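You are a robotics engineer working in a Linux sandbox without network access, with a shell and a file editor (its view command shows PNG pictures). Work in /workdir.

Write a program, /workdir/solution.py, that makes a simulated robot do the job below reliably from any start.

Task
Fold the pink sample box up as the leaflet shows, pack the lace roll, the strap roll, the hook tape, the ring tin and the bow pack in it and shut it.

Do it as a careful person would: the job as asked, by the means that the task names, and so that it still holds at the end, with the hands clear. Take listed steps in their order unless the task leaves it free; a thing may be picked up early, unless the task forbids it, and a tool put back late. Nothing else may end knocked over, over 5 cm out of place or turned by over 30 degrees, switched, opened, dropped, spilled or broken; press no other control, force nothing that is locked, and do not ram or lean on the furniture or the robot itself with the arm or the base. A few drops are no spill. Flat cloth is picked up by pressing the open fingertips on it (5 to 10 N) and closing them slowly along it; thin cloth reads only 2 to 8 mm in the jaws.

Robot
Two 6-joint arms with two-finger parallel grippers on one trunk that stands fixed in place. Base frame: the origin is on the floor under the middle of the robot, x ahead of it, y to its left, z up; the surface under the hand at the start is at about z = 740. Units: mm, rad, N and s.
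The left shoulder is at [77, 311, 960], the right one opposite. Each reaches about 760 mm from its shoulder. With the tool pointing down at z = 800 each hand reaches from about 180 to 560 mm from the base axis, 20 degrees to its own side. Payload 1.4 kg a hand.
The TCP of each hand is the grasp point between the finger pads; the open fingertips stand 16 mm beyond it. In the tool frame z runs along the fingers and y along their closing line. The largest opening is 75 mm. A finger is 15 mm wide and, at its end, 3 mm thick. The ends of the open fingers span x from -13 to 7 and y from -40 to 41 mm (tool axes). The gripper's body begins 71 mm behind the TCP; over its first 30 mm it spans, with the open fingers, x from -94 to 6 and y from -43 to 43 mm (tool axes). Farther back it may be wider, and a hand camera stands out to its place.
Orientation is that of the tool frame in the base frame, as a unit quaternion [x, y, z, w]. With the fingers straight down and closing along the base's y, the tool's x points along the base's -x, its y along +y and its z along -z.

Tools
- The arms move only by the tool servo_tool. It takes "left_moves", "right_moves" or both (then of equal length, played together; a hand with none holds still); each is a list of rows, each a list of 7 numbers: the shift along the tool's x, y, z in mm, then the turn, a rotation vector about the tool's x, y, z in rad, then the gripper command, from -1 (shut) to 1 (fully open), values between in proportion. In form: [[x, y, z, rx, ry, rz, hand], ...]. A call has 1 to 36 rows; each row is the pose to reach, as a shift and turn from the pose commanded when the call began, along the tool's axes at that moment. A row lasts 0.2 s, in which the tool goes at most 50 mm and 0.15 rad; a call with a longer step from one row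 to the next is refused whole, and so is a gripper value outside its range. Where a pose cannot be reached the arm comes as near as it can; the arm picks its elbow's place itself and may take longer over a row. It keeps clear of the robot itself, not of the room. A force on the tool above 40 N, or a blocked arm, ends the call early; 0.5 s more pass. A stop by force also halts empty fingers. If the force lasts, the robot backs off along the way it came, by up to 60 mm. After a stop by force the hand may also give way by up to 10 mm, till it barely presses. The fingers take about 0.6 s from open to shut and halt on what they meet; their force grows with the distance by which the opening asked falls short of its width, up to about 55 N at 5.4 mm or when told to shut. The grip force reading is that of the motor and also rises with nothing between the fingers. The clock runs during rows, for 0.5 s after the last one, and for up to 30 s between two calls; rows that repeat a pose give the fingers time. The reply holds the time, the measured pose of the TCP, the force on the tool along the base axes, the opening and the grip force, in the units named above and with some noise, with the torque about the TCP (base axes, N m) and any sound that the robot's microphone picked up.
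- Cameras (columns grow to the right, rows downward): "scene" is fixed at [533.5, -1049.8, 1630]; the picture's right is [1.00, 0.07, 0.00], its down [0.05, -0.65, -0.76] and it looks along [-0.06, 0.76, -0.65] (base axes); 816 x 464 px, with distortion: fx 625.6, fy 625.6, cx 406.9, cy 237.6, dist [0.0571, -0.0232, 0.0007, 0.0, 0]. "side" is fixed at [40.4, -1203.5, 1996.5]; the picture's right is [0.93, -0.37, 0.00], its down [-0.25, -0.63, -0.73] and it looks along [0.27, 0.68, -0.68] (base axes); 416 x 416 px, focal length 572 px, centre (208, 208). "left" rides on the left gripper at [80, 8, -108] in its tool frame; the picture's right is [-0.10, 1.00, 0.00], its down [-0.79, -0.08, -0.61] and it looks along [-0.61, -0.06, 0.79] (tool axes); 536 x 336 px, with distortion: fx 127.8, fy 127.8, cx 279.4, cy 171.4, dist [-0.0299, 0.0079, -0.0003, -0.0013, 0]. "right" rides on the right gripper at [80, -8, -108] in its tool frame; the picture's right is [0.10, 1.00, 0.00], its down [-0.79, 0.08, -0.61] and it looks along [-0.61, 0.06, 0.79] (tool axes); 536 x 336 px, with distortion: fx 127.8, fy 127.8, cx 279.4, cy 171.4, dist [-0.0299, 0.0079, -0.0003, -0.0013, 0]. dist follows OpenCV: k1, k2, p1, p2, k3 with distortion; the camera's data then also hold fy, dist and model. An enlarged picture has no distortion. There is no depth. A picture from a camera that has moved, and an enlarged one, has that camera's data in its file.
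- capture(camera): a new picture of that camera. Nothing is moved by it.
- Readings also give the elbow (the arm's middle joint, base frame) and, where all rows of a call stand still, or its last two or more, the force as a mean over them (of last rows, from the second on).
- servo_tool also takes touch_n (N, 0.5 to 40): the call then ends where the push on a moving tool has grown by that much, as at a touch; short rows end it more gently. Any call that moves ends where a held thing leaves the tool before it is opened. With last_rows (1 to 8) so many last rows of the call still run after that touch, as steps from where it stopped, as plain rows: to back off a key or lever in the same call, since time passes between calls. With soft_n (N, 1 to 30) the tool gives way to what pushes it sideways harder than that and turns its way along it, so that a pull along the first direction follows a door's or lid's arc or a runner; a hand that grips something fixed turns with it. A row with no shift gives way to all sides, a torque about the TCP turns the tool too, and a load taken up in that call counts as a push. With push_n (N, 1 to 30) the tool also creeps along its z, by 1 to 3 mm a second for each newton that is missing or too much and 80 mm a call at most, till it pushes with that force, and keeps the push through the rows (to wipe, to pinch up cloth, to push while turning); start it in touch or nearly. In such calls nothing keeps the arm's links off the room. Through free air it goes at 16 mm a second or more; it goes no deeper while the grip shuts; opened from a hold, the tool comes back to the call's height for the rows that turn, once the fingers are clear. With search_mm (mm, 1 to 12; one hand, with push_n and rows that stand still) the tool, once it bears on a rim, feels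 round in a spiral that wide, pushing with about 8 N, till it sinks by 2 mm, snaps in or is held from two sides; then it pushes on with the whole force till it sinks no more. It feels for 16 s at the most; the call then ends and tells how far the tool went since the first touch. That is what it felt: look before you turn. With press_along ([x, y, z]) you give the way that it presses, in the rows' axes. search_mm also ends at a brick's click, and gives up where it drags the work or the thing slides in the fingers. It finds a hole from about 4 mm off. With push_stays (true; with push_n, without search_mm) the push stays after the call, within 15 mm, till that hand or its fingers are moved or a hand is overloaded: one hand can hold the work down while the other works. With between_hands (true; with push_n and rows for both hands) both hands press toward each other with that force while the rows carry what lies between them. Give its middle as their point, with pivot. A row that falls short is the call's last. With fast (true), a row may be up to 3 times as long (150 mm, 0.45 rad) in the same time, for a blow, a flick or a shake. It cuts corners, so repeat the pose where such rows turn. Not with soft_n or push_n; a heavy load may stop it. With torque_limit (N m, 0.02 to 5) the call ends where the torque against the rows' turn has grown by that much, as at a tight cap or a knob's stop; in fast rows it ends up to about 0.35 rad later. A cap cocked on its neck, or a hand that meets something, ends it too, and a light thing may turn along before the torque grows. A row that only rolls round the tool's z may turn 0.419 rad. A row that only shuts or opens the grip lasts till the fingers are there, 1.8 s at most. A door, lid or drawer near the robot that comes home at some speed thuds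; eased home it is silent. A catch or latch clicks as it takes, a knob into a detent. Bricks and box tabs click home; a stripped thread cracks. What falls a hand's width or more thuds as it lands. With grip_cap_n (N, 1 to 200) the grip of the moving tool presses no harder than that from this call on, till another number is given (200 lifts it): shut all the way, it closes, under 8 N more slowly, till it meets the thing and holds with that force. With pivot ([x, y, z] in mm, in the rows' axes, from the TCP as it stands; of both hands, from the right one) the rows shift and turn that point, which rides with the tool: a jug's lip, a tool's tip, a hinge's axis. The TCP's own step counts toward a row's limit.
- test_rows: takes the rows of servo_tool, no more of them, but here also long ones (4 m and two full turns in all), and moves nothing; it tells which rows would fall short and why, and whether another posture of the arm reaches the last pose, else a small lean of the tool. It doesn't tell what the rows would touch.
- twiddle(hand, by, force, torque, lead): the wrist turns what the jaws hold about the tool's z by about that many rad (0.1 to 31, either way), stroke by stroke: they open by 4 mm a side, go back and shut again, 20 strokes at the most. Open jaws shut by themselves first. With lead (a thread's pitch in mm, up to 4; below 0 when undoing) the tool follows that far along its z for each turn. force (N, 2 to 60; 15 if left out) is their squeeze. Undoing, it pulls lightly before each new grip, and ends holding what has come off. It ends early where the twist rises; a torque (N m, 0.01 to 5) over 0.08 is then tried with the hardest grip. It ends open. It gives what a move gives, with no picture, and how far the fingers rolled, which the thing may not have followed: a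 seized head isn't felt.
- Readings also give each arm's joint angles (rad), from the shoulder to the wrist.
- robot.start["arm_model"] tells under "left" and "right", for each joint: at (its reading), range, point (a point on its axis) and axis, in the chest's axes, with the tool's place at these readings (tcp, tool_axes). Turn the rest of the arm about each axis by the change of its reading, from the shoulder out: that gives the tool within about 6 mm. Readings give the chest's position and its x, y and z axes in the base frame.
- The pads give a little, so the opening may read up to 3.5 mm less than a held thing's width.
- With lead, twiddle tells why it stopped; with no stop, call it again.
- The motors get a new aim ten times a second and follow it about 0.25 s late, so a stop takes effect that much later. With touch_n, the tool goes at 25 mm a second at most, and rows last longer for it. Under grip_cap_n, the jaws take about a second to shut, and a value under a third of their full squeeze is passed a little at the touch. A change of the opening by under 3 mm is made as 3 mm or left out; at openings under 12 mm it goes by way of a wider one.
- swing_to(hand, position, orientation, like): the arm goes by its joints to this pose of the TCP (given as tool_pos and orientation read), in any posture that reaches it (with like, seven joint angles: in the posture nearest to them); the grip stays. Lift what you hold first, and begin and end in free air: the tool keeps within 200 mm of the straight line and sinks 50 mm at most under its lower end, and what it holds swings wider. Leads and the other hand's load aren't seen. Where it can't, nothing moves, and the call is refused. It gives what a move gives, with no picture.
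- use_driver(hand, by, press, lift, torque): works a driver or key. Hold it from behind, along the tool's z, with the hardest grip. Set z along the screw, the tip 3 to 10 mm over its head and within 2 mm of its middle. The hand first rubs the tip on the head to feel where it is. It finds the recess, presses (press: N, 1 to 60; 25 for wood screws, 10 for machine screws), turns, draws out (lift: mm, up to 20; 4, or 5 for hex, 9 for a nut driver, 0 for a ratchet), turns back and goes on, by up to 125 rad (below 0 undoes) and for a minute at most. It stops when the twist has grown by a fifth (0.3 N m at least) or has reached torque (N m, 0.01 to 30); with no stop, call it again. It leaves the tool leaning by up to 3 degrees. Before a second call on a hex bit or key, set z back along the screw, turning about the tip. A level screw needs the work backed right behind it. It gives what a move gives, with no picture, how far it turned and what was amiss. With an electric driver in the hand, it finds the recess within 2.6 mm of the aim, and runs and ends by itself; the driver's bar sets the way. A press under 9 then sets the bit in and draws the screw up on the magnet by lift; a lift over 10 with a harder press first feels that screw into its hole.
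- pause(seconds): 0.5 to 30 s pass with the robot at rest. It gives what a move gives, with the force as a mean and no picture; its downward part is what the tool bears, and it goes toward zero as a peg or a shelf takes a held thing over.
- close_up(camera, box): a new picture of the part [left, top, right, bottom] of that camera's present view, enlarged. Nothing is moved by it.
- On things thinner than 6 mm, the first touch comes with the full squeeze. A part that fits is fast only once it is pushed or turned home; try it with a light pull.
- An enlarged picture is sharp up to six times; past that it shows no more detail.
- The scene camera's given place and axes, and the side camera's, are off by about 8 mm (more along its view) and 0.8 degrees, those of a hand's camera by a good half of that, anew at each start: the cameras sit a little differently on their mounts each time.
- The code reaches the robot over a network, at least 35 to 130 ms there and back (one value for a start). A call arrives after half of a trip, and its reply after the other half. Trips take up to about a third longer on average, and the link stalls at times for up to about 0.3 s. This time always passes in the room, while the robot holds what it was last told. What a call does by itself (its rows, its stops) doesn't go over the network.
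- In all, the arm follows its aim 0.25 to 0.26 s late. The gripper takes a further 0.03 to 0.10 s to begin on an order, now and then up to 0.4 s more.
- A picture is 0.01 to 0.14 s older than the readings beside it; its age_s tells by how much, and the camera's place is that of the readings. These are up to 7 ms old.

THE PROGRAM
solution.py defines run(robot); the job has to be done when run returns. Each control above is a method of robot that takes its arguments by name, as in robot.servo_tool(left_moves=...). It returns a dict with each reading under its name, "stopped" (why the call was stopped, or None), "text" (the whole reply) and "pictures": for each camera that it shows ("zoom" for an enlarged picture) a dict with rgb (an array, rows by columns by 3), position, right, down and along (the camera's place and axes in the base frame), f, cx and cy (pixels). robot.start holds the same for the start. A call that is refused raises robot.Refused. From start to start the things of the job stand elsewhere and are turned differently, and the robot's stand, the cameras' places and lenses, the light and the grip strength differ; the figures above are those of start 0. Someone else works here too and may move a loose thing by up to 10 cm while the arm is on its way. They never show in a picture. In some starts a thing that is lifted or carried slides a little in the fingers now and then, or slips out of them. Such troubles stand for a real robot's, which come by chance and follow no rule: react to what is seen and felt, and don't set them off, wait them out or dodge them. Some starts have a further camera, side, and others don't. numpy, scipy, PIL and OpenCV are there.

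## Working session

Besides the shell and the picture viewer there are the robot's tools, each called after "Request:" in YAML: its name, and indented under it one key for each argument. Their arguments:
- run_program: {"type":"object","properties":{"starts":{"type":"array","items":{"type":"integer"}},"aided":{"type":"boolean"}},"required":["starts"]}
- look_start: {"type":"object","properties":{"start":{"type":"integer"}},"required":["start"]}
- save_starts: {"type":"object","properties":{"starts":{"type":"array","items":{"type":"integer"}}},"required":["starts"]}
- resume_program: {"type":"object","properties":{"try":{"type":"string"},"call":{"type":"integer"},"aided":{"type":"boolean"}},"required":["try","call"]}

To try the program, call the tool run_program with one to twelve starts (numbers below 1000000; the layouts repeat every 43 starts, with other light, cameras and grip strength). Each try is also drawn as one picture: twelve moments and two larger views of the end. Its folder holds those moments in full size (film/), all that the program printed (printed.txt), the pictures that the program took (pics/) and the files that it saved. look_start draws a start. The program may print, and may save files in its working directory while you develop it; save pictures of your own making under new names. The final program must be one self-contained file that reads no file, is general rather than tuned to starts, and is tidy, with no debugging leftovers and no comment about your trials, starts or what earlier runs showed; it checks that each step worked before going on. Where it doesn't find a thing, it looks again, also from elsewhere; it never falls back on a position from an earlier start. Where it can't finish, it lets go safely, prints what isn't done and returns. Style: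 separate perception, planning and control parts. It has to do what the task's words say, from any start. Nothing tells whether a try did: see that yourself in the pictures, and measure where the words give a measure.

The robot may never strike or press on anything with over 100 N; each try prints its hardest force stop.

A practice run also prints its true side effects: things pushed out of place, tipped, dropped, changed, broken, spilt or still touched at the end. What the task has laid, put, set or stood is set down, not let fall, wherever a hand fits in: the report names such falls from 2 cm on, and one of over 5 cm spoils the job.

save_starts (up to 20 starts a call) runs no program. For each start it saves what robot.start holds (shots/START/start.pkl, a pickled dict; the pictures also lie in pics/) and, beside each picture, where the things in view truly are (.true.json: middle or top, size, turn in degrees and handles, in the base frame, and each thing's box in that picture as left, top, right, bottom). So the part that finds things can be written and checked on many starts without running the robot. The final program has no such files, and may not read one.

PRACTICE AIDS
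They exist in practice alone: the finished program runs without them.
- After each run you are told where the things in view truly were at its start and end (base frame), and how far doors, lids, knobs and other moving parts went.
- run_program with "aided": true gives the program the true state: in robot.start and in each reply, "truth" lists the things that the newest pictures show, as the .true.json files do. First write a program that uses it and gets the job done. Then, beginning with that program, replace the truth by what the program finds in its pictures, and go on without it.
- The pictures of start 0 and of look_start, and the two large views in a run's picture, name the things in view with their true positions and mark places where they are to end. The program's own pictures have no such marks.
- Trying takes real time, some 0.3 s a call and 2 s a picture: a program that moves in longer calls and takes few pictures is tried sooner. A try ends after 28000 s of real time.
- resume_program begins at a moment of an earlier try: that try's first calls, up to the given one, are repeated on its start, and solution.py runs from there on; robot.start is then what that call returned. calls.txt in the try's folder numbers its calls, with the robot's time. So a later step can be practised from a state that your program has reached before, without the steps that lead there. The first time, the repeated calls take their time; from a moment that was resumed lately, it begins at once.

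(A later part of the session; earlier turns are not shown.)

```bash
cd /workdir; cat n/f_skills.py
```

```text
# ---------------------------------------------------------------------------
# Control: the skills, each a planned move carried out under the eyes
# ---------------------------------------------------------------------------

def displacement(first, second):
    """How far the box's corners lie apart at two places."""
    return length(Carton(first).corners("base") - Carton(second).corners("base")).max()


class Skills:
    def __init__(self, rig, eyes, planner):
        self.rig, self.eyes, self.planner, self.room = rig, eyes, planner, eyes.room
        self.squeeze = 15           # on a flat panel's edge: enough to lift it, too little to make the standing finger skid

    @property
    def carton(self):
        return self.eyes.carton or Carton(level(430, 60, self.room.height, 0))

    # -- getting about and looking --

    def rise(self, arm, height=85):
        self.rig.shift(arm, 12 * Z, step=18)
        self.rig.move({arm: [Aim(arm.pose_at(self.planner.raised(arm, arm.aim.tool, height)))]})

    def travel(self, arm, aim, load=None):
        """Up and across, to over an aim. An empty hand takes the aim's opening first."""
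        rig = self.rig
        way, cost = self.planner.route(arm, aim, self.carton, load)
        if cost > 3 * UNFIT:
            raise Trouble("no clear way for the %s arm" % arm.side)
        arm.bias[:] = 0
        if np.abs(way[0] - arm.q).max() > 0.03:
            rig.move({arm: [Aim(arm.pose_at(way[0]))]}, hold=2 * arm.adrift)
        if load is None:
            rig.anchor(arm)
            across = [Aim(None, aim.width)] * 2 + [Aim(arm.pose_at(q)) for q in way[1:]]
            rig.move({arm: across}, step=38, swing=True, hold=1, grip_cap_n=200)
        else:
            rig.move({arm: [Aim(arm.pose_at(q)) for q in way[1:]]}, step=28, swing=True, hold=1)

    def go(self, arm, tool):
        if length(arm.aim.tool[:3, 3] - tool[:3, 3]) > 20 or length(rotvec(arm.aim.tool[:3, :3].T @ tool[:3, :3])) > 0.1:
            self.travel(arm, Aim(tool, 75))
            if length(arm.aim.tool[:3, 3] - tool[:3, 3]) > 20:
                self.rig.move({arm: [Aim(tool)]}, hold=1)

    def park(self, arm):
        self.go(arm, parking(arm))

    def look(self, arm, drift=3):
        """Bring the belief about the box up to date, from where the hand is."""
        eyes = self.eyes
        if not (eyes.track(eyes.shoot(arm, edge_points(self.carton)), drift) or eyes.track(eyes.shoot(arm), 3 * drift)):
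            raise Trouble("the box is not as expected")
        return self.carton

    def inspect(self, arm, names):
        """Go where some panels and the rest of the box show well, and measure the folds afresh."""
        self.park(self.rig.other(arm))
        self.go(arm, self.planner.inspection_pose(self.eyes.cameras[arm], self.carton, names))
        self.eyes.doubt_folds()
        return self.look(arm, 6)

    def approach(self, arm, aim_for, tolerance=1.5):
        """Go over a pose that is tied to the box, make sure that the box is still there, and go down to it."""
        before = self.carton
        self.travel(arm, aim_for(before))
        carton = self.look(arm)
        if displacement(before.place, carton.place) > 22:
            raise Trouble("the box has been moved")
        aim = aim_for(carton)
        self.rig.move({arm: [Aim(shifted(aim.tool, Z * (arm.aim.tool[2, 3] - aim.tool[2, 3]) * 0.9), aim.width), aim]}, step=25, hold=1)
        self.rig.settle(arm, tolerance)
        return carton

    def hold_down(self, hold):
        self.park(self.rig.other(hold.arm))
        carton = self.approach(hold.arm, lambda carton: hold.aim(carton, 8), 2)
        self.rig.move({hold.arm: [hold.aim(carton), hold.aim(carton, 0, True)]}, step=10, hold=1)
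        return carton

    def let_go(self):
        """Take both hands off the card."""
        for arm in self.rig.arms:
            for action in (lambda: self.rig.grip(arm, min(75, arm.width + 22), hold=2), lambda: self.rise(arm)):
                with contextlib.suppress(Trouble):
                    action()

    # -- folding with one hand --

    def lift_off(self, grip, stand, tilt):
        """Open the jaws over a standing finger, then take the hand up."""
        rig, arm = self.rig, grip.arm
        rig.move({arm: [stand(tilt, 75, ask=75)] * 3}, step=8)
        rig.move({arm: [stand(tilt, 75, 0), stand(tilt - 4, 75, 0, height=8), stand(0, 75, 0, height=32)]}, step=22, turn=0.1, hold=1)
        rig.anchor(arm)

    def stroke(self, grip, dip, squeeze, peak):
        """Pinch a panel's edge, tilt the hand about the standing finger and let the jaws close, up to this fold at most.

        Gives "skidded" if the standing finger gave way, "reached" if the fold got to the peak, else None.
        """
        rig, arm, carton, press = self.rig, grip.arm, self.carton, grip.press
        rest, outcome = grip.rest(carton), None
        inset, tilt = grip.inset(rest), grip.TILT
        least = grip.opening(inset, peak)

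        def stand(tilt, width, press=press, ask=None, height=0):
            return grip.stand(carton, tilt, inset, height, width, press, ask)

        rig.move({arm: [stand(-dip, 75, 0, 75, 6 + dip)]}, step=15, hold=1)
        rig.settle(arm)
        rig.move({arm: [stand(-dip, 75, 0), stand(-dip, 75)]}, step=10, hold=1)
        with contextlib.suppress(Slip):
            rig.move({arm: [stand(-dip, grip.span(rest, 0), ask=least - 1.5)]}, hold=4, grip_cap_n=squeeze * grip.effort)
            slack = arm.width - grip.span(rest, 0)
            if slack < -12 and rest < 25:
                tilt, outcome = 0, "skidded"
            else:
                rig.move({arm: [stand(t, max(least, grip.span(rest, t) + slack)) for t in np.linspace(0, tilt, 9)]}, step=12, turn=0.08)
                if rest > 14:
                    rig.move({arm: [stand(tilt, arm.width)]}, step=8, hold=5)
                outcome = "reached" if arm.width < least + 2 else None
        self.lift_off(grip, stand, tilt)
        self.eyes.expect([{grip.name: rest + more} for more in (22, 0, 36, 50)], 8)
        self.look(arm, 6)
        return outcome

    def raise_panel(self, grip, enough, peak):
        """Bend a panel up from the table, stroke by stroke, until it stays at this angle."""
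        arm, misses, dip = grip.arm, 0, 3
        self.park(self.rig.other(arm))
        start = self.approach(arm, lambda carton: grip.stand(carton, 0, grip.inset(grip.rest(carton)), 30, 75, ask=75), 3)
        while grip.rest(self.carton) < enough and misses < 3 and displacement(start.place, self.carton.place) < 30:
            before = grip.rest(self.carton)
            outcome = self.stroke(grip, dip if before < 8 else 2, self.squeeze, peak)
            gain = grip.rest(self.carton) - before
            if outcome == "skidded":
                dip, self.squeeze = 7 - dip, max(11, self.squeeze - 1.5)
            elif gain < 10 and before < 30:
                self.squeeze = min(19, self.squeeze + 1.5)
            elif outcome == "reached":
                peak += np.clip((enough + 3 - grip.rest(self.carton)) / 0.66, 0, 12)
            misses += gain < 4
        self.rise(arm)
        self.inspect(arm, [grip.name])

    def overfold(self, grip, peak):
        """Press a standing panel over to this angle."""
        rig, arm, tilt = self.rig, grip.arm, grip.TILT
        self.park(rig.other(arm))
        carton = self.approach(arm, lambda carton: grip.stand(carton, 10, grip.inset(grip.rest(carton)), 45, 75, ask=75), 3)
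        inset = grip.inset(grip.rest(carton))

        def stand(tilt, width, press=grip.press, ask=None, height=0):
            return grip.stand(carton, tilt, inset, height, width, press, width if ask is None else ask)

        flush, tilts = grip.opening(inset, 90 + tilt), np.linspace(10, tilt, 7)
        rig.move({arm: [stand(10, 75, 0, height=6)]}, step=15, hold=1)
        rig.settle(arm)
        rig.move({arm: [stand(10, 75, 0), stand(10, 75)]}, step=10, hold=1)
        self.eyes.expect([{grip.name: angle} for angle in (86, 72)], 8)
        with contextlib.suppress(Slip):
            rig.move({arm: list(map(stand, tilts, np.linspace(70, flush, 7)))}, step=8, turn=0.06, grip_cap_n=30)
            widths = np.linspace(flush, grip.opening(inset, peak), 4)[1:]
            rig.move({arm: [stand(tilt, width, ask=width - 2) for width in np.repeat(widths, 2)]}, step=8, hold=16)
        rig.move({arm: list(map(stand, tilts[::-1], np.linspace(32, 75, 7)))}, step=8, turn=0.08)
        self.lift_off(grip, stand, 10)
        self.rise(arm)

    def crease(self, grip, wanted):
        """Press a standing panel over, each time farther, until it springs back to this angle."""
        peak, start = peak_for(wanted) + grip.lag, self.carton
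        for _ in range(3):
            self.overfold(grip, peak)
            rest = grip.rest(self.inspect(grip.arm, [grip.name]))
            if rest > wanted - 2 or displacement(start.place, self.carton.place) > 18:
                break
            peak += np.clip((wanted - rest) / 0.66, 3, 8)

    def clasp(self, arm, aim, squeeze):
        """Go down over a standing panel and take it between the fingers."""
        self.rig.move({arm: [aim]}, step=15, hold=1)
        self.rig.grip(arm, 0, hold=3, grip_cap_n=squeeze)
        if not 1 < arm.width < 16:
            raise Trouble("the fingers have missed the card")

    def bend_back(self, clasp):
        """Take some of the set out of a fold."""
        rig, arm, name = self.rig, clasp.arm, clasp.grip.name
        self.park(rig.other(arm))
        carton = self.approach(arm, lambda carton: clasp.aim(carton, 45, 30))
        rest, far = carton.folds[name], clasp.ends[-1].folds[name]
        self.clasp(arm, clasp.aim(carton), 20)
        self.eyes.expect([{name: rest - less} for less in (10, 0, 22)], 8)
        rig.move({arm: [clasp.aim(carton.folded({name: angle})) for angle in np.linspace(rest, far, 6)]}, step=10, hold=3)
        rig.move({arm: [clasp.aim(carton.folded({name: far + 25}))]}, step=10)
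        rig.grip(arm, 25, hold=2)
        rig.shift(arm, -40 * arm.aim.tool[:3, 2], step=20)
        self.rise(arm)
        self.inspect(arm, [name])

    # -- moving the box --

    def draw(self, clasp):
        """Draw the box along by a standing wall."""
        rig, arm = self.rig, clasp.arm
        self.park(rig.other(arm))
        carton = self.approach(arm, lambda carton: clasp.aim(carton, 45, 32))
        self.clasp(arm, clasp.aim(carton), 20)
        sweep = self.planner.sweep(carton, clasp.ends[-1].place)
        rig.move({arm: [clasp.aim(state) for state in sweep]}, step=12, turn=0.06, hold=2)
        self.eyes.believe(sweep[-1])
        rig.grip(arm, 28, hold=2)
        self.rise(arm)
        self.look(arm, 9)

    def drag(self, hold):
        """Drag the flat blank along under the fingertips."""
        arm, carton = hold.arm, self.hold_down(hold)
        aim = hold.aim(carton.placed(hold.places[-1]), 0, True)
        aim.force = aim.force + 0.35 * hold.press * unit(hold.places[-1][:3, 3] - carton.place[:3, 3] + 1e-6)
        self.rig.move({arm: [aim]}, step=10, hold=2)
        self.rig.move({arm: [Aim(arm.true(), force=-Z * hold.press)]}, step=15, hold=1)
        self.eyes.believe(carton.placed(shifted(carton.place, (arm.true() - hold.aim(carton).tool)[:3, 3] * [1, 1, 0])))
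        self.rise(arm)
        self.look(arm, 12)

    # -- folding with two hands --

    def fold_ear(self, roll, hold):
        rig, arm, side = self.rig, roll.arm, PANELS[roll.name].parent
        self.hold_down(hold)
        carton = self.approach(arm, lambda carton: roll.aim(carton, roll.first, 45, 40))
        self.clasp(arm, roll.aim(carton, roll.first), 20)
        self.eyes.expect([{roll.name: angle, side: carton.folds[side]} for angle in (85, 65, 45)], [8, 3])
        rig.move({arm: [roll.aim(carton, angle) for angle in np.linspace(roll.first, roll.last, 8)]}, step=10, hold=15)
        rig.move({arm: [roll.aim(carton, angle) for angle in (135, 115, 100, 90)]}, step=12)
        rig.grip(arm, 20, hold=2)
        self.rise(arm)
        self.rise(hold.arm)
        self.inspect(arm, [roll.name])

    def stand_front(self, roll, hold):
        """Stand the front wall up by its strip and catch it between the fingers."""
        rig, arm = self.rig, roll.arm
        self.hold_down(hold)
        carton = self.approach(arm, lambda carton: shifted_aim(roll.aim(carton, roll.from_rest(carton)[0]), 8 * Z), 0.8)
        self.eyes.expect([dict(zip(roll.PANELS, angles))
                          for angles in ((86, 74, 10, 95, 95), (0, 40, 0), (15, 108, 9), (14, 55, 0), (45, 60, 0))], [6, 8, 2, 5, 5])
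        steps = roll.from_rest(carton)
        rig.move({arm: [roll.aim(carton, step) for step in steps]}, step=8, grip_cap_n=20)
        for first, last, rows in zip(steps[-1:] + roll.CATCH, roll.CATCH, (7, 3, 3)):
            rig.knead(arm, [roll.aim(carton, step) for step in np.linspace(first, last, rows + 1)[1:]], step=8)
        self.rise(hold.arm)
        self.park(hold.arm)
        if self.look(arm).folds["front wall"] < 65:
            raise Trouble("the wall has got away")
        return carton

    def lock_front(self, roll, hold):
        """Stand the front wall up, roll its strip over the ears and seat its tabs in the base."""
        rig, arm, clicks = self.rig, roll.arm, self.rig.clicks
        carton = self.stand_front(roll, hold)
        self.eyes.expect([dict(zip(roll.PANELS + ("left side", "right side"), angles))
                          for angles in ((90, 84, 96, 90, 90, 89, 89), (55, 60, 2, 82, 82), (60, 65, 45, 85, 85))], 4)
        for step in roll.ROLL:
            rig.knead(arm, [roll.aim(carton, step)], step=8)
        if apply(arm.true(), arm.aim.tip)[2] > self.room.height + 28:
            raise Trouble("the strip has caught on an ear")
        for squeeze in (25, 40, 200):
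            if arm.width > 14:
                rig.knead(arm, [roll.aim(carton, (12, 10, 0, 15, 0, 1), 0)], step=8, hold=4, grip_cap_n=squeeze)
        if not 5 < arm.width < 14:
            raise Trouble("the inner wall has not gone home")
        for squeeze in (10, 12, 14, 16):
            rig.move({arm: [roll.aim(carton, (8, 12, 0, 10, 0, 0), 28)] * 2 + [roll.aim(carton, (17, 32, 0, 28, 0, 0))]}, step=15, hold=1)
            rig.grip(arm, 0, hold=4, grip_cap_n=squeeze)
            rig.knead(arm, [roll.aim(carton, (8, 12, 0, 10, 0, 22), 0)], step=8, hold=3)
            if rig.clicks >= clicks + 2:
                break
        rig.knead(arm, [roll.aim(carton, (8, 8, 0, 10, 0, 0), 0), roll.aim(carton, (17, 8, 0, 28, 0, 0))], step=15, hold=1)
        rig.move({arm: [roll.aim(carton, (17, 75, 0, 28, 0, 0))]}, step=20, hold=1)
        rig.anchor(arm)
        carton = self.look(arm, 6)
        if carton.folds["front wall"] > 80:
            rig.move({arm: [roll.aim(carton, (3, 58, 0, 0, 0, 0))]}, step=15, hold=3, grip_cap_n=10)
            rig.settle(arm)
            rig.move({arm: [roll.aim(carton, (3, 48, 0, 0, 0, press)) for press in (0, 22)]}, step=8, hold=3)
        self.rise(arm)
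        self.inspect(arm, roll.PANELS)

    def crease_lid(self, lift, hold):
        """Lift the lid by a wing, so far that it stays off the table."""
        rig, arm = self.rig, lift.arm
        self.hold_down(hold)
        carton = self.approach(arm, lambda carton: shifted_aim(lift.aim(carton, 0, 30), 45 * Z))
        self.clasp(arm, lift.aim(carton, 0), 10)
        self.eyes.expect([{"back wall": angle, "lid": angle / 6} for angle in (15, 6, 24)], [5, 3])
        rig.move({arm: [lift.aim(carton, angle) for angle in np.linspace(0, lift.TOP, 7)]}, step=18, hold=8)
        rig.move({arm: [lift.aim(carton, angle) for angle in np.linspace(lift.TOP, 18, 5)]}, step=22)
        rig.grip(arm, 25, hold=2)
        rig.shift(arm, -35 * arm.aim.tool[:3, 2], step=20)
        self.rise(hold.arm)
        self.look(arm, 6)

    def lift_lid(self, push):
        """Push the lid up from where it rests, through the move's steps."""
        arm, steps = push.arm, push.from_rest(self.carton)
        carton = self.approach(arm, lambda carton: shifted_aim(push.aim(carton, steps[0]), 38 * carton.place[:3, 1]), 3)
        self.rig.move({arm: [push.aim(carton, step) for step in steps]}, step=14, hold=2)
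        return carton

    def stand_lid(self, push, hold):
        """Push the back wall upright and let it sink back to where it rests."""
        rig, arm = self.rig, push.arm
        self.hold_down(hold)
        carton = self.lift_lid(push)
        self.eyes.expect(LidPush.RESTS, [6, 8])
        rig.wait(5)
        rig.move({arm: [push.aim(carton, step) for step in push.RAISE[:2:-1]]}, step=20)
        rig.shift(arm, 40 * carton.place[:3, 1], step=20)
        self.rise(hold.arm)
        self.inspect(hold.arm, ["back wall"])

    def lower_lid(self, push, tuck):
        """One hand brings the lid over while the other holds the box and then gets ready in front of the flap."""
        rig, arm, other = self.rig, push.arm, tuck.arm
        self.hold_down(tuck)
        carton = self.lift_lid(push)
        flap, inward = carton.folds["lid flap"], carton.place[:3, 1]
        self.eyes.expect([{"back wall": 90, "lid": lid} for lid in (66, 58, 74)], [2, 4])
        rig.move({arm: [push.stance(carton, 58, 4, 2), push.stance(carton, 63, 12, 2)]}, step=6, hold=2)
        rig.move({other: [tuck.aim(carton), shifted_aim(tuck.aim(carton), 4 * Z - 30 * inward), tuck.push(carton, 66, flap, 0, 18)]},
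                 step=15, hold=2)
        rig.settle(other)
        seen = self.look(other)
        if seen.folds["back wall"] < 80 or abs(seen.folds["lid"] - 66) > 12:
            raise Trouble("the lid has not come over")
        return carton, seen

    def shut_lid(self, push, tuck):
        """Bend the flap in with a fingertip, lead it down behind the front wall and press the lid home."""
        rig, arm, other = self.rig, push.arm, tuck.arm
        carton, seen = self.lower_lid(push, tuck)
        first, flap = seen.folds["back wall"] + seen.folds["lid"] - 90, seen.folds["lid flap"]
        lag, inward = first - 62, carton.place[:3, 1]
        self.eyes.expect([{"back wall": 90, "lid": lid, "lid flap": 90} for lid in (90, 80)] + LidPush.RESTS, [4, 5, 6])
        for lid, angle in [(first, flap), (first + 1, (flap + 100) / 2), (max(first, 68), 100), (72, 110), (76, 111), (80, 110)]:
            force = 0.08 * (angle - flap)
            rig.move({other: [tuck.push(seen, lid, angle, force)], arm: [push.stance(carton, lid - lag, 12, 1.5 + 0.2 * force)]},
                     step=6, hold=2)
        rig.move({arm: [push.stance(carton, 85 - lag, 17, 2)]}, step=6, turn=0.05, hold=3)
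        rig.move({other: [tuck.push(seen, 80, 95), shifted_aim(tuck.push(seen, 78, 90), -25 * inward)]}, step=12)
        for lid, press in ((96, 22), (91, 8), (91, 3), (91, 0)):
            rig.move({arm: [push.stance(carton, lid, press)]}, step=8, hold=4)
        self.rise(arm, 130)
        self.rise(other, 130)
        rig.wait(3)
        self.inspect(other, ["back wall"])

    # -- picking and placing --

    def refind(self, arm, thing, reach):
        """From over a thing: where it lies now."""
        score, place = self.eyes.spot(self.eyes.shoot(arm, thing.corners()), thing, reach)
        if score < 0.42:
            raise Trouble("the %s is not where it should be" % thing.name)
        thing.place, thing.seen = place, True

    def transfer(self, pick, put):
        """Pick a thing up and set it down elsewhere; a place in the box goes along with the box."""
        rig, arm, thing = self.rig, pick.arm, pick.thing
        self.park(rig.other(arm))
        self.travel(arm, pick.aim(ask=pick.width))
        rig.move({arm: [pick.aim(60)]}, hold=1)
        self.refind(arm, thing, 12)
        rig.move({arm: [pick.aim(32, place=thing.place)]}, step=20, hold=1)
        rig.settle(arm, 1.2)
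        rig.move({arm: [pick.aim(place=thing.place)]}, step=12, hold=1)
        rig.grip(arm, 0, hold=4, grip_cap_n=14)
        if abs(arm.width - pick.span + 1) > 5:
            raise Trouble("the fingers have missed the " + thing.name)
        held, origin, target = inverse(arm.aim.tool) @ thing.place, thing.place, put.place
        try:
            self.travel(arm, put.aim(), thing)
            thing.place, before = arm.aim.tool @ held, self.carton.place
            if lies_inside(self.carton, thing):
                target = self.look(arm).place @ inverse(before) @ target
                if displacement(before, self.carton.place) > 22:
                    raise Trouble("the box has been moved")
        except Trouble:
            if arm.width > pick.span - 8:
                thing.place = arm.aim.tool @ held
                self.travel(arm, pick.aim(place=origin), thing)
                self.set_down(pick, origin)
            raise
        self.set_down(put, target)

    def set_down(self, grasp, place):
        rig, arm, thing = self.rig, grasp.arm, grasp.thing
        height = arm.aim.tool[2, 3] - grasp.aim(place=place).tool[2, 3]
        rig.move({arm: [grasp.aim(height, place=place), grasp.aim(min(height, 34), place=place)]}, step=18, hold=1)
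        rig.settle(arm, 1.5)
        rig.move({arm: [grasp.aim(-1, place=place)]}, step=10, hold=2)
        if arm.width < grasp.span - 8:
            raise Trouble("the %s has slipped" % thing.name)
        rig.grip(arm, grasp.span + 9, hold=3)
        rig.move({arm: [grasp.aim(30, place=place), grasp.aim(70, place=place)]}, step=16, hold=1)
        rig.grip(arm, 75, hold=2)
        thing.place = place
        self.refind(arm, thing, 15)
```

```bash
cd /workdir; cat n/e_moves.py
```

```text
# ---------------------------------------------------------------------------
# Planning: the moves, each in many variants. A move has an arm, a dislike,
# and stages by which it is judged.
# ---------------------------------------------------------------------------

def crease_of(carton, name, along=0.0):
    """A point of a panel's crease, and the way out from it while the panel lies flat."""
    panel = PANELS[name]
    T = carton.frame(panel.parent)
    return apply(T, panel.crease + panel.axis * (panel.edge @ panel.axis + along)), T[:3, :3] @ panel.out


def peak_for(rest):
    """How far a crease has to be bent so that it springs back to this angle."""
    return rest / 0.66 + 14


class Straddle:
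    """One hand across a crease: one finger stands on the parent panel, the other lifts the edge."""

    TILT = 32
    LEANS = -12, -6, 0, 6, 12

    def __init__(self, arm, name, side, lean, along, press=22):
        self.arm, self.name, self.side, self.lean, self.along = arm, name, side, lean, along
        self.effort = 1.3 if name == "lid flap" else 1.08 if "wing" in name else 1      # short, wide panels are stiffer
        self.press = press * self.effort
        self.panels = (name, "inner wall") if name == "wall top" else (name,)
        self.depth = sum(PANELS[panel].depth for panel in self.panels)
        self.dislike = abs(lean) / 60 + (lean / 24) ** 2 + abs(along) / 300 + (22 - press) / 8

    def rest(self, carton):
        return sum(carton.folds[panel] for panel in self.panels)

    def axes(self, out, tilt):
        return frame(out * sind(tilt) - Z * cosd(tilt), y=(out * cosd(tilt) + Z * sind(tilt)) * self.side) \
            @ rot(self.lean * DEG * Y)

    def stand(self, carton, tilt, inset, height, width, press=0, ask=None):
        """The inner fingertip `inset` inside the crease and `height` over the card."""
        crease, out = crease_of(carton, self.name, self.along)
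        axes = self.axes(out, tilt)
        tip = np.array([5 * np.clip(-10 * axes[2, 0], -1, 1), -self.side * width / 2, 16])
        return aim_tip(axes, crease - out * inset + Z * (CARD / 2 + height), ask, -Z * press, tip)

    def clasp(self, carton, angle, radius, ask=None):
        """The fingers flat on both faces of the panel, their tips `radius` from the crease."""
        crease, out = crease_of(carton, self.name, self.along)
        return aim_tip(self.axes(out, angle - 90), crease + radius * (out * cosd(angle) + Z * sind(angle)), ask)

    def inset(self, rest):
        return min(68 - self.depth * cosd(rest), 0.7 * self.depth)

    def span(self, rest, tilt):
        """The opening at which the edge stays where it met the outer finger."""
        inset = self.inset(rest)
        rise = min(0.85, (max(0, self.depth * sind(rest) - 2) + inset * sind(tilt)) / self.depth)
        return self.depth * np.sqrt(1 - rise ** 2) + inset * cosd(tilt)

    def opening(self, inset, angle):
        """The opening at which the fully tilted hand has the panel at this angle."""
        beyond = (angle - 90 - self.TILT) * DEG
        if beyond < 0:
            return inset * cosd(self.TILT) - self.depth * np.sin(beyond) + CARD / 2
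        return inset * (cosd(self.TILT) - sind(self.TILT) * np.tan(beyond)) + CARD / 2 / np.cos(beyond)

    def stances(self, carton, inset, steps):
        touch = self.panels + (PANELS[self.name].parent,)
        return [Stage(self.stand(carton, tilt, inset, 0, width, self.press), carton, touch, width) for tilt, width in steps]

    def stages(self, carton):
        return self.stances(carton, self.inset(self.rest(carton)), ((-5, 75), (self.TILT, 45), (self.TILT, 25)))

    @classmethod
    def need(cls, arms, carton, name):
        reach = 25 if "wing" in name or name == "wall top" else 56
        return Need(carton, [cls(arm, name, side, lean, along * reach, press) for arm in arms for side in (1, -1)
                             for lean in cls.LEANS for along in (-1, -0.5, 0, 0.5, 1) for press in (22, 19.5)])


class Overfold(Straddle):
    """The same grip from farther inside: the outer fingertip passes over the crease and presses the panel down."""

    LEANS = -24, -16, -8, 0, 8, 16, 24

    @property
    def lag(self):
        """By how many degrees the panel stays behind the jaws, because the arm gives way."""
        return 12 if "wing" in self.name else 20

    def inset(self, rest):
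        return min(69 - self.depth * cosd(rest), 48 if "wing" in self.name else 52)

    def stages(self, carton):
        return self.stances(carton, self.inset(self.rest(carton)), ((10, 75), (self.TILT, 28)))


class Clasp:
    """A standing panel between the fingers: to draw the box to a place by it, or to bend it back."""

    def __init__(self, grip, ends):
        self.arm, self.grip, self.ends = grip.arm, grip, ends
        self.dislike = abs(grip.lean) / 60 + abs(grip.along) / 150

    def aim(self, carton, height=0, ask=None):
        return shifted_aim(self.grip.clasp(carton, carton.folds[self.grip.name], 17, ask), Z * height)

    def stages(self, carton):
        return [Stage(self.aim(state), state, (self.grip.name,), 30) for state in self.ends]

    @classmethod
    def need(cls, arms, names, states):
        return Need(states[0], [cls(Straddle(arm, name, side, lean, along), states) for arm in arms for name in names
                                for side in (1, -1) for lean in range(-30, 31, 10) for along in (-30, 0, 30)])


class Hold:
    """Fingertips pressed on a panel that lies on the table: both if the hand stands level, else shut."""

    def __init__(self, arm, spot, turn, lean, press, tilt=0, places=()):
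        self.arm, self.spot, self.turn, self.lean, self.tilt, self.press = arm, spot, turn, lean, tilt, press
        self.width, self.places = 0 if tilt else 60, places
        self.dislike = np.hypot(lean, tilt) / 60 + 0.2 * bool(tilt)

    def aim(self, carton, height=0, pressing=False):
        axes = carton.place[:3, :3] @ frame(-Z, x=heading(self.turn * DEG)) @ rot([self.tilt * DEG, self.lean * DEG, 0])
        tip = np.array([5 * np.clip(-10 * axes[2, 0], -1, 1), -3 * np.sign(axes[2, 1]) * bool(self.tilt), 16])
        return aim_tip(axes, apply(carton.place, [*self.spot, CARD + height]), self.width, -Z * self.press * pressing, tip)

    def stages(self, carton):
        flat = [name for name in ("base", "front wall", "wall top", "inner wall", "back wall", "lid") if abs(carton.folds[name]) < 10]
        return [Stage(self.aim(state, 0, True), state, flat, margin=self.press / 2)
                for state in [carton] + [carton.placed(place) for place in self.places]]

    @classmethod
    def options(cls, arms, spots, press, tilts=(0,), places=()):
        return [cls(arm, spot, turn, lean, press, tilt, places) for arm in arms for spot in spots for turn in range(0, 360, 30)
                for lean in (-24, -12, 0, 12, 24) for tilt in tilts]


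def roles(arms, carton, direction):
    """The arm on the side to which this direction of the box points, and the other one."""
    return arms[::-1] if (carton.place[:3, :3] @ direction)[1] < 0 else arms


class Roll:
    """An ear taken from above between the fingers and turned about its crease."""

    def __init__(self, arm, name, side, lean, first):
        self.arm, self.name, self.side, self.lean, self.first = arm, name, side, lean, first
        self.last = 154 if "back" in name else 143
        self.dislike = abs(lean) / 50 + (first / 40 if first < 30 else 0)

    def aim(self, carton, angle, height=0, ask=None):
        panel = PANELS[self.name]
        T = carton.folded({self.name: angle, panel.parent: 88 if angle > 30 else 94}).frame(self.name)
        up = X * np.sign(panel.edge[0])
        axes = frame(-up, x=panel.out * self.side) @ rot(self.lean * DEG * Y)
        point = panel.crease + up * 125 + panel.out * (34 + 6 * self.side)
        return aim_tip(T[:3, :3] @ axes, apply(T, point) + Z * height, ask)

    def stages(self, carton):
        touch = (self.name, PANELS[self.name].parent)
        return [Stage(self.aim(carton, a), carton.folded({self.name: a}), touch, 20) for a in (self.first, self.last, 70)]

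    @classmethod
    def need(cls, arms, carton, name):
        rest = carton.folds[name]
        rolls = [cls(arm, name, side, lean, first) for arm in arms for side in (1, -1) for lean in range(-24, 25, 8)
                 for first in ((0, 10, 20) if rest < 15 else (rest,))]
        spots = [(x, y) for x in (-40, 40) for y in (-150, -110, -40, 40, 160, 240)]
        return Need(carton, rolls, Hold.options(arms, spots, 12))


class RollOver:
    """The leading fingertip lifts the front strip by its edge, stands the wall up and rolls the rest in."""

    # inset from the crease, height, tilt, opening, push inward, push down; the wall's fold and the strip's
    LIFT = [(-88, 4, -25, 0, 4, 0, 0, 27), (-81, 17, -25, 0, 4.6, 0, 0, 42), (-72, 30, -25, 0, 4.3, -0.5, 6, 53),
            (-60, 43, -25, 0, 4, -1, 14, 59), (-46, 53, -25, 0, 4, -1, 26, 61), (-31, 61, -25, 0, 4, 0, 37, 63),
            (-14, 66, -25, 0, 3.8, 1.3, 50, 65), (6, 67, -18, 0, 3.2, 2.6, 66, 66), (28, 63, -6, 0, 1.8, 4.2, 87, 68)]
    # The jaws open over the strip, and the outer finger comes down behind the wall.
    CATCH = [(31, 62, -6, 50, 1.2, 4.2, 88, 70), (33, 55, -25, 50, 0.8, 5.5, 86, 80), (34, 52, -24, 44, 0.6, 6, 86, 84)]
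    ROLL = [(36, 44, -18, 42, 0.5, 8), (34, 33, -10, 39, 0.5, 10), (29, 23, -3, 34, 0, 10), (23, 14, 0, 27, 0, 7), (20, 9, 0, 23, 0, 3)]
    PANELS = "front wall", "wall top", "inner wall", "left front ear", "right front ear"

    def __init__(self, arm, side, lean, along):
        self.arm, self.grip = arm, Straddle(arm, "front wall", side, lean, along)
        self.dislike = self.grip.dislike + abs(along) / 100

    def aim(self, carton, step, ask=None):
        inset, height, tilt, width, inward, down = step[:6]
        aim = self.grip.stand(carton, tilt, inset, height - CARD, width, ask=width if ask is None else ask)
        aim.force = inward * carton.place[:3, 1] - down * Z
        return aim

    def from_rest(self, carton):
        """The lift's steps from where the strip's edge rests now; a strip that is folded more takes a lower arc."""
        wall, strip = carton.folds["front wall"], carton.folds["wall top"] + carton.folds["inner wall"]
        _, y, z = apply(inverse(carton.place) @ carton.frame("inner wall"), PANELS["inner wall"].edge)
        inset, height, scale = y - PANELS["front wall"].crease[1], max(3, z - 17), 1 - max(0, strip - 60) / 160
        return [(inset - gap, height, -25, 0, 0, 0, wall, strip) for gap in (20, 8)] + \
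            [(step[0] * scale, step[1] * scale, *step[2:]) for step in self.LIFT if step[0] * scale > inset or step[6] > 80]

    def stages(self, carton):
        steps = self.from_rest(carton)
        return [Stage(self.aim(carton, step), carton.folded({"front wall": step[6], "wall top": step[7], "inner wall": 0}), self.PANELS)
                for step in steps[1:-2:3] + steps[-1:] + self.CATCH[1:2]]

    @classmethod
    def need(cls, arms, carton):
        arm, helper = roles(arms, carton, -Y)
        return Need(carton, [cls(arm, side, lean, along) for side in (1, -1) for lean in range(-24, 25, 8) for along in (-20, 0, 20)],
                    Hold.options([helper], list(itertools.product((-20, 0, 20), (20, 35))), 20, (-25, 0, 25)))


class WingLift:
    """A standing wing lightly between the fingers, in which it may swivel, carried up along the lid's arc."""

    TOP = 56

    def __init__(self, arm, name, side, lean, follow):
        self.arm, self.follow = arm, follow
        self.grip = Straddle(arm, name, side, lean, 20 * PANELS[name].axis[1])
        self.dislike = abs(lean) / 60 + (1 - follow) / 2

    @staticmethod
    def raised(carton, angle):
        return carton.folded({"back wall": 0.75 * angle, "lid": 0.25 * angle})

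    def aim(self, carton, angle, ask=None):
        flat = self.raised(carton, 0)
        clasp = self.grip.clasp(flat, carton.folds[self.grip.name], 15)
        T = self.raised(carton, angle).frame("lid")
        tool = T @ inverse(flat.frame("lid")) @ clasp.tool
        swivel = about(carton.place[:3, 0], apply(tool, [0, 0, 6]), -(1 - self.follow) * angle * DEG)
        return Aim(swivel @ tool, ask, T[:3, 2] * min(1.5, angle / 25))

    def stages(self, carton):
        return [Stage(self.aim(carton, a), self.raised(carton, a), (self.grip.name,), 20) for a in (0, self.TOP / 2, self.TOP)]

    @classmethod
    def need(cls, arms, carton):
        arm, helper = roles(arms, carton, Y)
        return Need(carton, [cls(arm, name, side, lean, follow) for name in ("right lid wing", "left lid wing") for side in (1, -1)
                             for lean in (-20, -10, 0, 10, 20) for follow in (0.2, 0.5, 0.8)],
                    Hold.options([helper], list(itertools.product((-30, 0, 30), (10, 40))), 12, (-20, 0, 20)))


class LidPush:
    """Fingertips under the lid's front corner, then on its outer face ever nearer to the hinge."""

    # back wall's fold, lid's fold, the tip's distance from the hinge (0: under the corner), tilt, push, extra push down
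    RAISE = [(10, 2, 0, -30, 0.3, 0), (23, 6, 0, -30, 0.8, 0), (35, 8, 0, -30, 1, 0), (48, 11, 131, -30, 1.3, 0),
             (65, 12, 122, -30, 1.5, 0.3), (80, 12, 92, -30, 2, 1), (90, 13, 62, -30, 3, 1.5), (90, 22, 48, -28, 4, 1.5)]
    SHUT = [(90, 40, 48, -30, 3.5, 1), (90, 54, 49, -32, 3, 0)]
    RESTS = [{"back wall": wall, "lid": lid} for wall in (45, 58, 30, 15) for lid in (8, 30, 52, 72)]

    def __init__(self, arm, side, lean, along, shutting):
        self.arm, self.grip = arm, Straddle(arm, "back wall", side, lean, along)
        self.steps, self.width = (self.RAISE + self.SHUT, 36) if shutting else (self.RAISE, 0)
        self.dislike = abs(lean) / 60 + abs(along) / 100

    @staticmethod
    def state(carton, step):
        return carton.folded({"back wall": step[0], "lid": step[1]})

    def aim(self, carton, step):
        distance, tilt, push, down = step[2:]
        T, out, lid = self.state(carton, step).frame("lid"), carton.place[:3, 1], PANELS["lid"]
        point = apply(T, [self.grip.along, lid.crease[1] + (distance or lid.depth), 0])
        if not distance:
            point = point + 22 * (out * sind(tilt) - Z * cosd(tilt))
        tip = [0, -(self.width / 2 + 3) * self.grip.side, 16]
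        return aim_tip(self.grip.axes(out, tilt), point, self.width, push * T[:3, 2] - down * Z, tip)

    def stance(self, carton, lid, press, brace=0):
        """Both fingertips on the lid: the rear one, near the hinge, holds the box; the front one sets the lid's angle."""
        point = apply(self.state(carton, (90, lid)).frame("lid"), [self.grip.along, PANELS["lid"].crease[1] + 9, 0])
        force = -press * Z - brace * carton.place[:3, 1]
        return aim_tip(self.grip.axes(carton.place[:3, 1], lid - 90), point, 36, force, [0, 19.5 * self.grip.side, 16])

    def from_rest(self, carton):
        """The steps from where the lid rests now."""
        wall, lid = carton.folds["back wall"], carton.folds["lid"]
        distance = np.interp(wall + lid, *zip(*[(step[0] + step[1], step[2]) for step in self.RAISE if step[2]]))
        first = (wall, lid, distance * (wall + lid > 60), -30, 0, 0)
        return [first] + [step for step in self.steps if step[0] + step[1] > wall + lid + 8]

    def stages(self, carton):
        steps, touch = self.from_rest(carton), ("lid", "lid flap", "back wall")
        stages = [Stage(self.aim(carton, step), self.state(carton, step), touch) for step in steps[::-2] + steps[:1]]
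        if self.width:
            stages.append(Stage(self.stance(carton, 92, 22), self.state(carton, (90, 90)), NAMES))
        return stages

    @classmethod
    def need(cls, arms, carton, shutting):
        arm, helper = roles(arms, carton, Y)
        variants = list(itertools.product((1, -1), range(-24, 25, 8), (-1, 0, 1)))
        helpers = [Tuck(helper, side, lean, 30 * along) for side, lean, along in variants] if shutting else \
            Hold.options([helper], list(itertools.product((-20, 0, 20), (-20, 0))), 16, (-25, 0, 25))
        return Need(carton, [cls(arm, side, lean, 25 * along, shutting) for side, lean, along in variants], helpers)


class Tuck:
    """Shut fingers that first bear on the front wall's top, then push the flap in behind it."""

    def __init__(self, arm, side, lean, along):
        self.arm, self.roll = arm, RollOver(arm, side, lean, along)
        self.dislike = self.roll.dislike

    def aim(self, carton, height=0, pressing=False):
        return self.roll.aim(carton, (3, 48 + height, -22, 0, 3 * pressing, 13 * pressing))

    def push(self, carton, lid, flap, force=0, away=0):
        T, grip = carton.folded({"back wall": 90, "lid": lid, "lid flap": flap}).frame("lid flap"), self.roll.grip
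        point = apply(T, [-grip.along, PANELS["lid flap"].crease[1] + 25, -away])
        return aim_tip(grip.axes(-carton.place[:3, 1], -38), point, 0, force * carton.place[:3, 1], [0, -3 * grip.side, 16])

    def stages(self, carton):
        touch = RollOver.PANELS + ("lid flap",)
        return [Stage(aim, carton, touch) for aim in (self.aim(carton, 0, True), self.push(carton, 66, 62), self.push(carton, 78, 108, 4))]


class Grasp:
    """The fingers round a thing that stands at some place: to pick it up there, or to set it down."""

    LEANS = -50, -43, -35, -24, -12, 0, 12, 24, 36

    def __init__(self, arm, thing, place, turn, lean, play):
        self.arm, self.thing, self.place, self.turn, self.lean = arm, thing, place, turn, lean
        self.span = thing.size[int(turn % 180 == 0)]
        self.width = min(75, self.span + play)
        self.kind = arm, lean, self.span        # what has to stay the same while the thing is held
        self.dislike = abs(lean) / 80 + 0.5 * (self.span > 56) + 0.3 * (10 < play < 20)

    def aim(self, height=0, ask=None, place=None):
        place = self.place if place is None else place
        axes = place[:3, :3] @ frame(-Z, x=heading(self.turn * DEG)) @ rot(self.lean * DEG * Y)
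        return aim_tip(axes, place[:3, 3] + Z * (10.5 + 6 * abs(sind(self.lean)) + height), ask, tip=np.array([-1, 0, 9]))

    def stages(self, carton):
        return [Stage(self.aim(height), carton, ("base",), self.width) for height in (0, 14, 55)]

    @classmethod
    def need(cls, hands, carton, thing, place, plays):
        """`hands` are pairs of an arm and a lean."""
        return Need(carton, [cls(arm, thing, place, turn, lean, play) for arm, lean in hands
                             for turn in range(0, 360, 20 if thing.is_round else 90) for play in plays])


def lies_inside(carton, thing):
    """Whether a thing is in the box and leaves room for the lid's wings and flap."""
    x, y = apply(inverse(carton.place), thing.corners()).T[:2]
    return np.abs(x).max() < 93 and -66 < y.min() and y.max() < 79


def slots(carton, thing, things):
    """Free places in the box, each with its dislike: the middle for the smallest thing, the corners for the others."""
    def free(spots):
        places = [(carton.place @ level(x, y + 2, CARD, yaw), dislike + yaw / 4) for x, y, dislike in spots
                  for yaw in ([0] if thing.is_round else [0, np.pi / 2])]
        return [(place, dislike) for place, dislike in places
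                if all(other.gaps(np.pad(thing.corners(place), ((0, 0), (0, 1)))).min() > 4
                       and length(other.place[:2, 3] - place[:2, 3]) > 40 for other in things if other.packed)]

    smallest = thing.radius == min(other.radius for other in things)
    return free([(x, y, 1.0 * smallest) for x in (-55, 55) for y in (-33, 33)] + [(0, 0, 1.5 * (not smallest))]) or \
        free([(x, y, 1 - np.hypot(x, y) / 70) for x in range(-60, 61, 10) for y in range(-36, 37, 9)])[::-1]


def stretch(arm, spots):
    """How far, in units of dislike, some spots lie beyond the easy reach of an upright hand."""
    return np.maximum(0, length(spots[..., :2] - arm.kin.origin[:2]) - 430) / 100


def free_spots(planner, thing, sweep, taker=None):
    """Places on the table for a thing, each with its dislike: out of the box's way, and near the arm that is to take it."""
    room = planner.room
    spots = plane_grid(np.arange(max(room.near_edge + 50, 240), 650, 30), np.arange(room.ends[0] + 55, room.ends[1] - 60, 30),
                       room.height).reshape(-1, 3)
    balls = np.c_[spots, np.full(len(spots), thing.radius)]
    berth = planner.berth(spots, thing.radius, sweep)
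    free = (berth > 0) & (room.thing_gaps(balls, [thing]) > 32) & (room.leaflet_gaps(balls) > 70)
    stretches = [stretch(arm, spots) for arm in planner.arms]
    dislikes = length(spots - thing.place[:3, 3]) / 400 + np.maximum(0, 70 - berth) / 60 + np.min(stretches, 0)
    if taker is not None:
        dislikes = stretch(taker, spots) * 2 + stretch(planner.other(taker), spots) + np.maximum(0, 30 - berth) / 60
    return [(level(*spots[i], yaw), dislikes[i]) for i in np.flatnonzero(free)[np.argsort(dislikes[free])[:8]]
            for yaw in ([0] if thing.is_round else np.arange(4) * np.pi / 4)]
```

```bash
cd /workdir; cat w/z5.py w/snap.py w/from_lock.py; cat runs/074_start8/calls.txt | tail -70 | cut -c1-200
```

```text
@wrap(Skills, 'shut_lid')
def _(old, self, push, tuck):
    LOG['watch'] = [push.arm, tuck.arm]; move = Rig.move
    def spy(rig, paths, **k):
        move(rig, paths, **k)
        if push.arm.aim.force.any(): snap('   ', 90, (0, 0, 60))
    Rig.move = spy
    try: old(self, push, tuck)
    finally: Rig.move = move
    snap('end', 90, (0, 0, 60)); raise Stop

def snap(tag, half=70, at=(0, -90, 30)):
    """True folds, and a picture from the scene camera."""
    rig = LOG['job'].rig
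    cam = LOG.setdefault('scene', None) or rig.call('capture', camera='scene')['pictures']['scene']; LOG['scene'] = cam
    c = apply(LOG['job'].carton.place, at) - np.array(cam['position'])
    u = cam['cx'] + cam['f'] * (c @ np.array(cam['right'])) / (c @ np.array(cam['along'])); v = cam['cy'] + cam['f'] * (c @ np.array(cam['down'])) / (c @ np.array(cam['along']))
    r = rig.call('close_up', camera='scene', box=[int(u - half), int(v - half * 0.6), int(u + half), int(v + half * 0.6)])
    t = true_carton(); P = inverse(t.place); out = []
    for a in LOG.get('watch', []):
        out += [a.side[0], apply(P @ a.true(), a.aim.tip).round() + [0, 82, 0], 'aim', (apply(P @ a.aim.tool, a.aim.tip).round() + [0, 82, 0])[1:], 'w%.0f/%.0f' % (a.width, a.squeeze)]
    old = LOG.setdefault('snapped', {}); now = {k: round(t.folds[k]) for k in NAMES}; now['box'] = (*t.place[:2, 3].round().astype(int).tolist(), round(yaw_of(t.place) / DEG))
    say(tag, *out, ' '.join('%s=%s' % (short(k), v) for k, v in now.items() if old.get(k, 0) != v)); old.update(now)
def felt(a):
    T, points, axes = a.kin.chain(a.q); J = np.cross(axes, carry(T, a.aim.tip) - points) / 1000
    tau = (a.wanted - a.q) * STIFFNESS; w = np.array([1, 1, 1, 2, 2, 2.0])
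    return np.linalg.lstsq(J * w[:, None], tau * w, rcond=None)[0]
def probe(a, tag=''):
    """The tip by the readings and by the hand's camera against the true carton; the felt force; the true folds."""
    e = LOG['job'].eyes; v = e.shoot(a, edge_points(e.carton)); t = true_carton(); P = inverse(t.place)
    f = Fit(v.without(e.room.things), t, np.r_[[2 * DEG] * 3, [8] * 3, [0.3] * len(NAMES)], v.tool[:3, 3]).refine()
    show = lambda p: (p + [0, 81.6, 0])[1:].round().astype(int)
    old = LOG.setdefault('snapped', {}); now = {k: round(t.folds[k]) for k in NAMES}; now['box'] = (*t.place[:2, 3].round().astype(int).tolist(), round(yaw_of(t.place) / DEG))
    say(tag, 'aim', show(apply(P @ a.aim.tool, a.aim.tip)), 'read', show(apply(P @ a.true(), a.aim.tip)), 'cam', show(apply(inverse(f.carton.place) @ v.tool, a.aim.tip)), 'F', (P[:3, :3] @ felt(a))[1:],
        'w%.0f/%.0f' % (a.width, a.squeeze), ' '.join('%s=%s' % (short(k), v) for k, v in now.items() if old.get(k, 0) != v)); old.update(now)
def main(job):
    if job.carton.folds['front wall'] < 80: job.perform(job.front_steps()[-2:])
    job.side_steps = job.front_steps = list
    if job.carton.folds['back wall'] > 8: job.wing_steps = list
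    job.fold_and_pack()
790 1411.7 s servo_tool
791 1413.5 s servo_tool
792 1414.9 s servo_tool
793 1415.0 s close_up
794 1428.9 s servo_tool
795 1429.0 s close_up
796 1430.3 s servo_tool
797 1431.5 s servo_tool
798 1433.1 s servo_tool
799 1436.1 s servo_tool
800 1439.7 s servo_tool
801 1441.1 s servo_tool
802 1441.9 s servo_tool
803 1442.9 s servo_tool
804 1443.2 s close_up
805 1447.5 s servo_tool
806 1447.6 s close_up
807 1449.1 s servo_tool
808 1450.3 s servo_tool
809 1451.5 s servo_tool
810 1453.5 s servo_tool
811 1456.7 s servo_tool
812 1456.8 s close_up
813 1458.2 s servo_tool
814 1463.6 s servo_tool
815 1463.7 s capture
816 1463.8 s close_up
817 1466.6 s servo_tool
818 1466.7 s close_up
819 1469.9 s servo_tool
820 1470.0 s close_up
821 1471.2 s servo_tool
822 1471.3 s close_up
823 1472.5 s servo_tool
824 1472.6 s close_up
825 1473.8 s servo_tool
826 1473.9 s close_up
827 1474.0 s close_up
828 1476.4 s servo_tool
829 1476.5 s close_up
830 1478.1 s servo_tool
831 1478.2 s close_up
832 1479.8 s servo_tool
833 1479.9 s close_up
834 1481.3 s servo_tool
835 1481.4 s close_up
836 1482.8 s servo_tool
837 1482.9 s close_up
838 1484.3 s servo_tool
839 1484.4 s close_up
840 1486.5 s servo_tool
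841 1486.5 s close_up
842 1488.4 s servo_tool
843 1488.5 s close_up
844 1491.1 s servo_tool
845 1491.2 s close_up
846 1494.2 s servo_tool
847 1494.3 s close_up
848 1496.3 s servo_tool
849 1496.4 s close_up
850 1498.2 s servo_tool
851 1499.1 s servo_tool
852 1500.3 s servo_tool
853 1501.1 s servo_tool
854 1502.3 s servo_tool
855 1505.9 s pause
856 1510.3 s servo_tool
857 1514.9 s servo_tool
858 1515.0 s close_up
859 1517.2 s close_up
```

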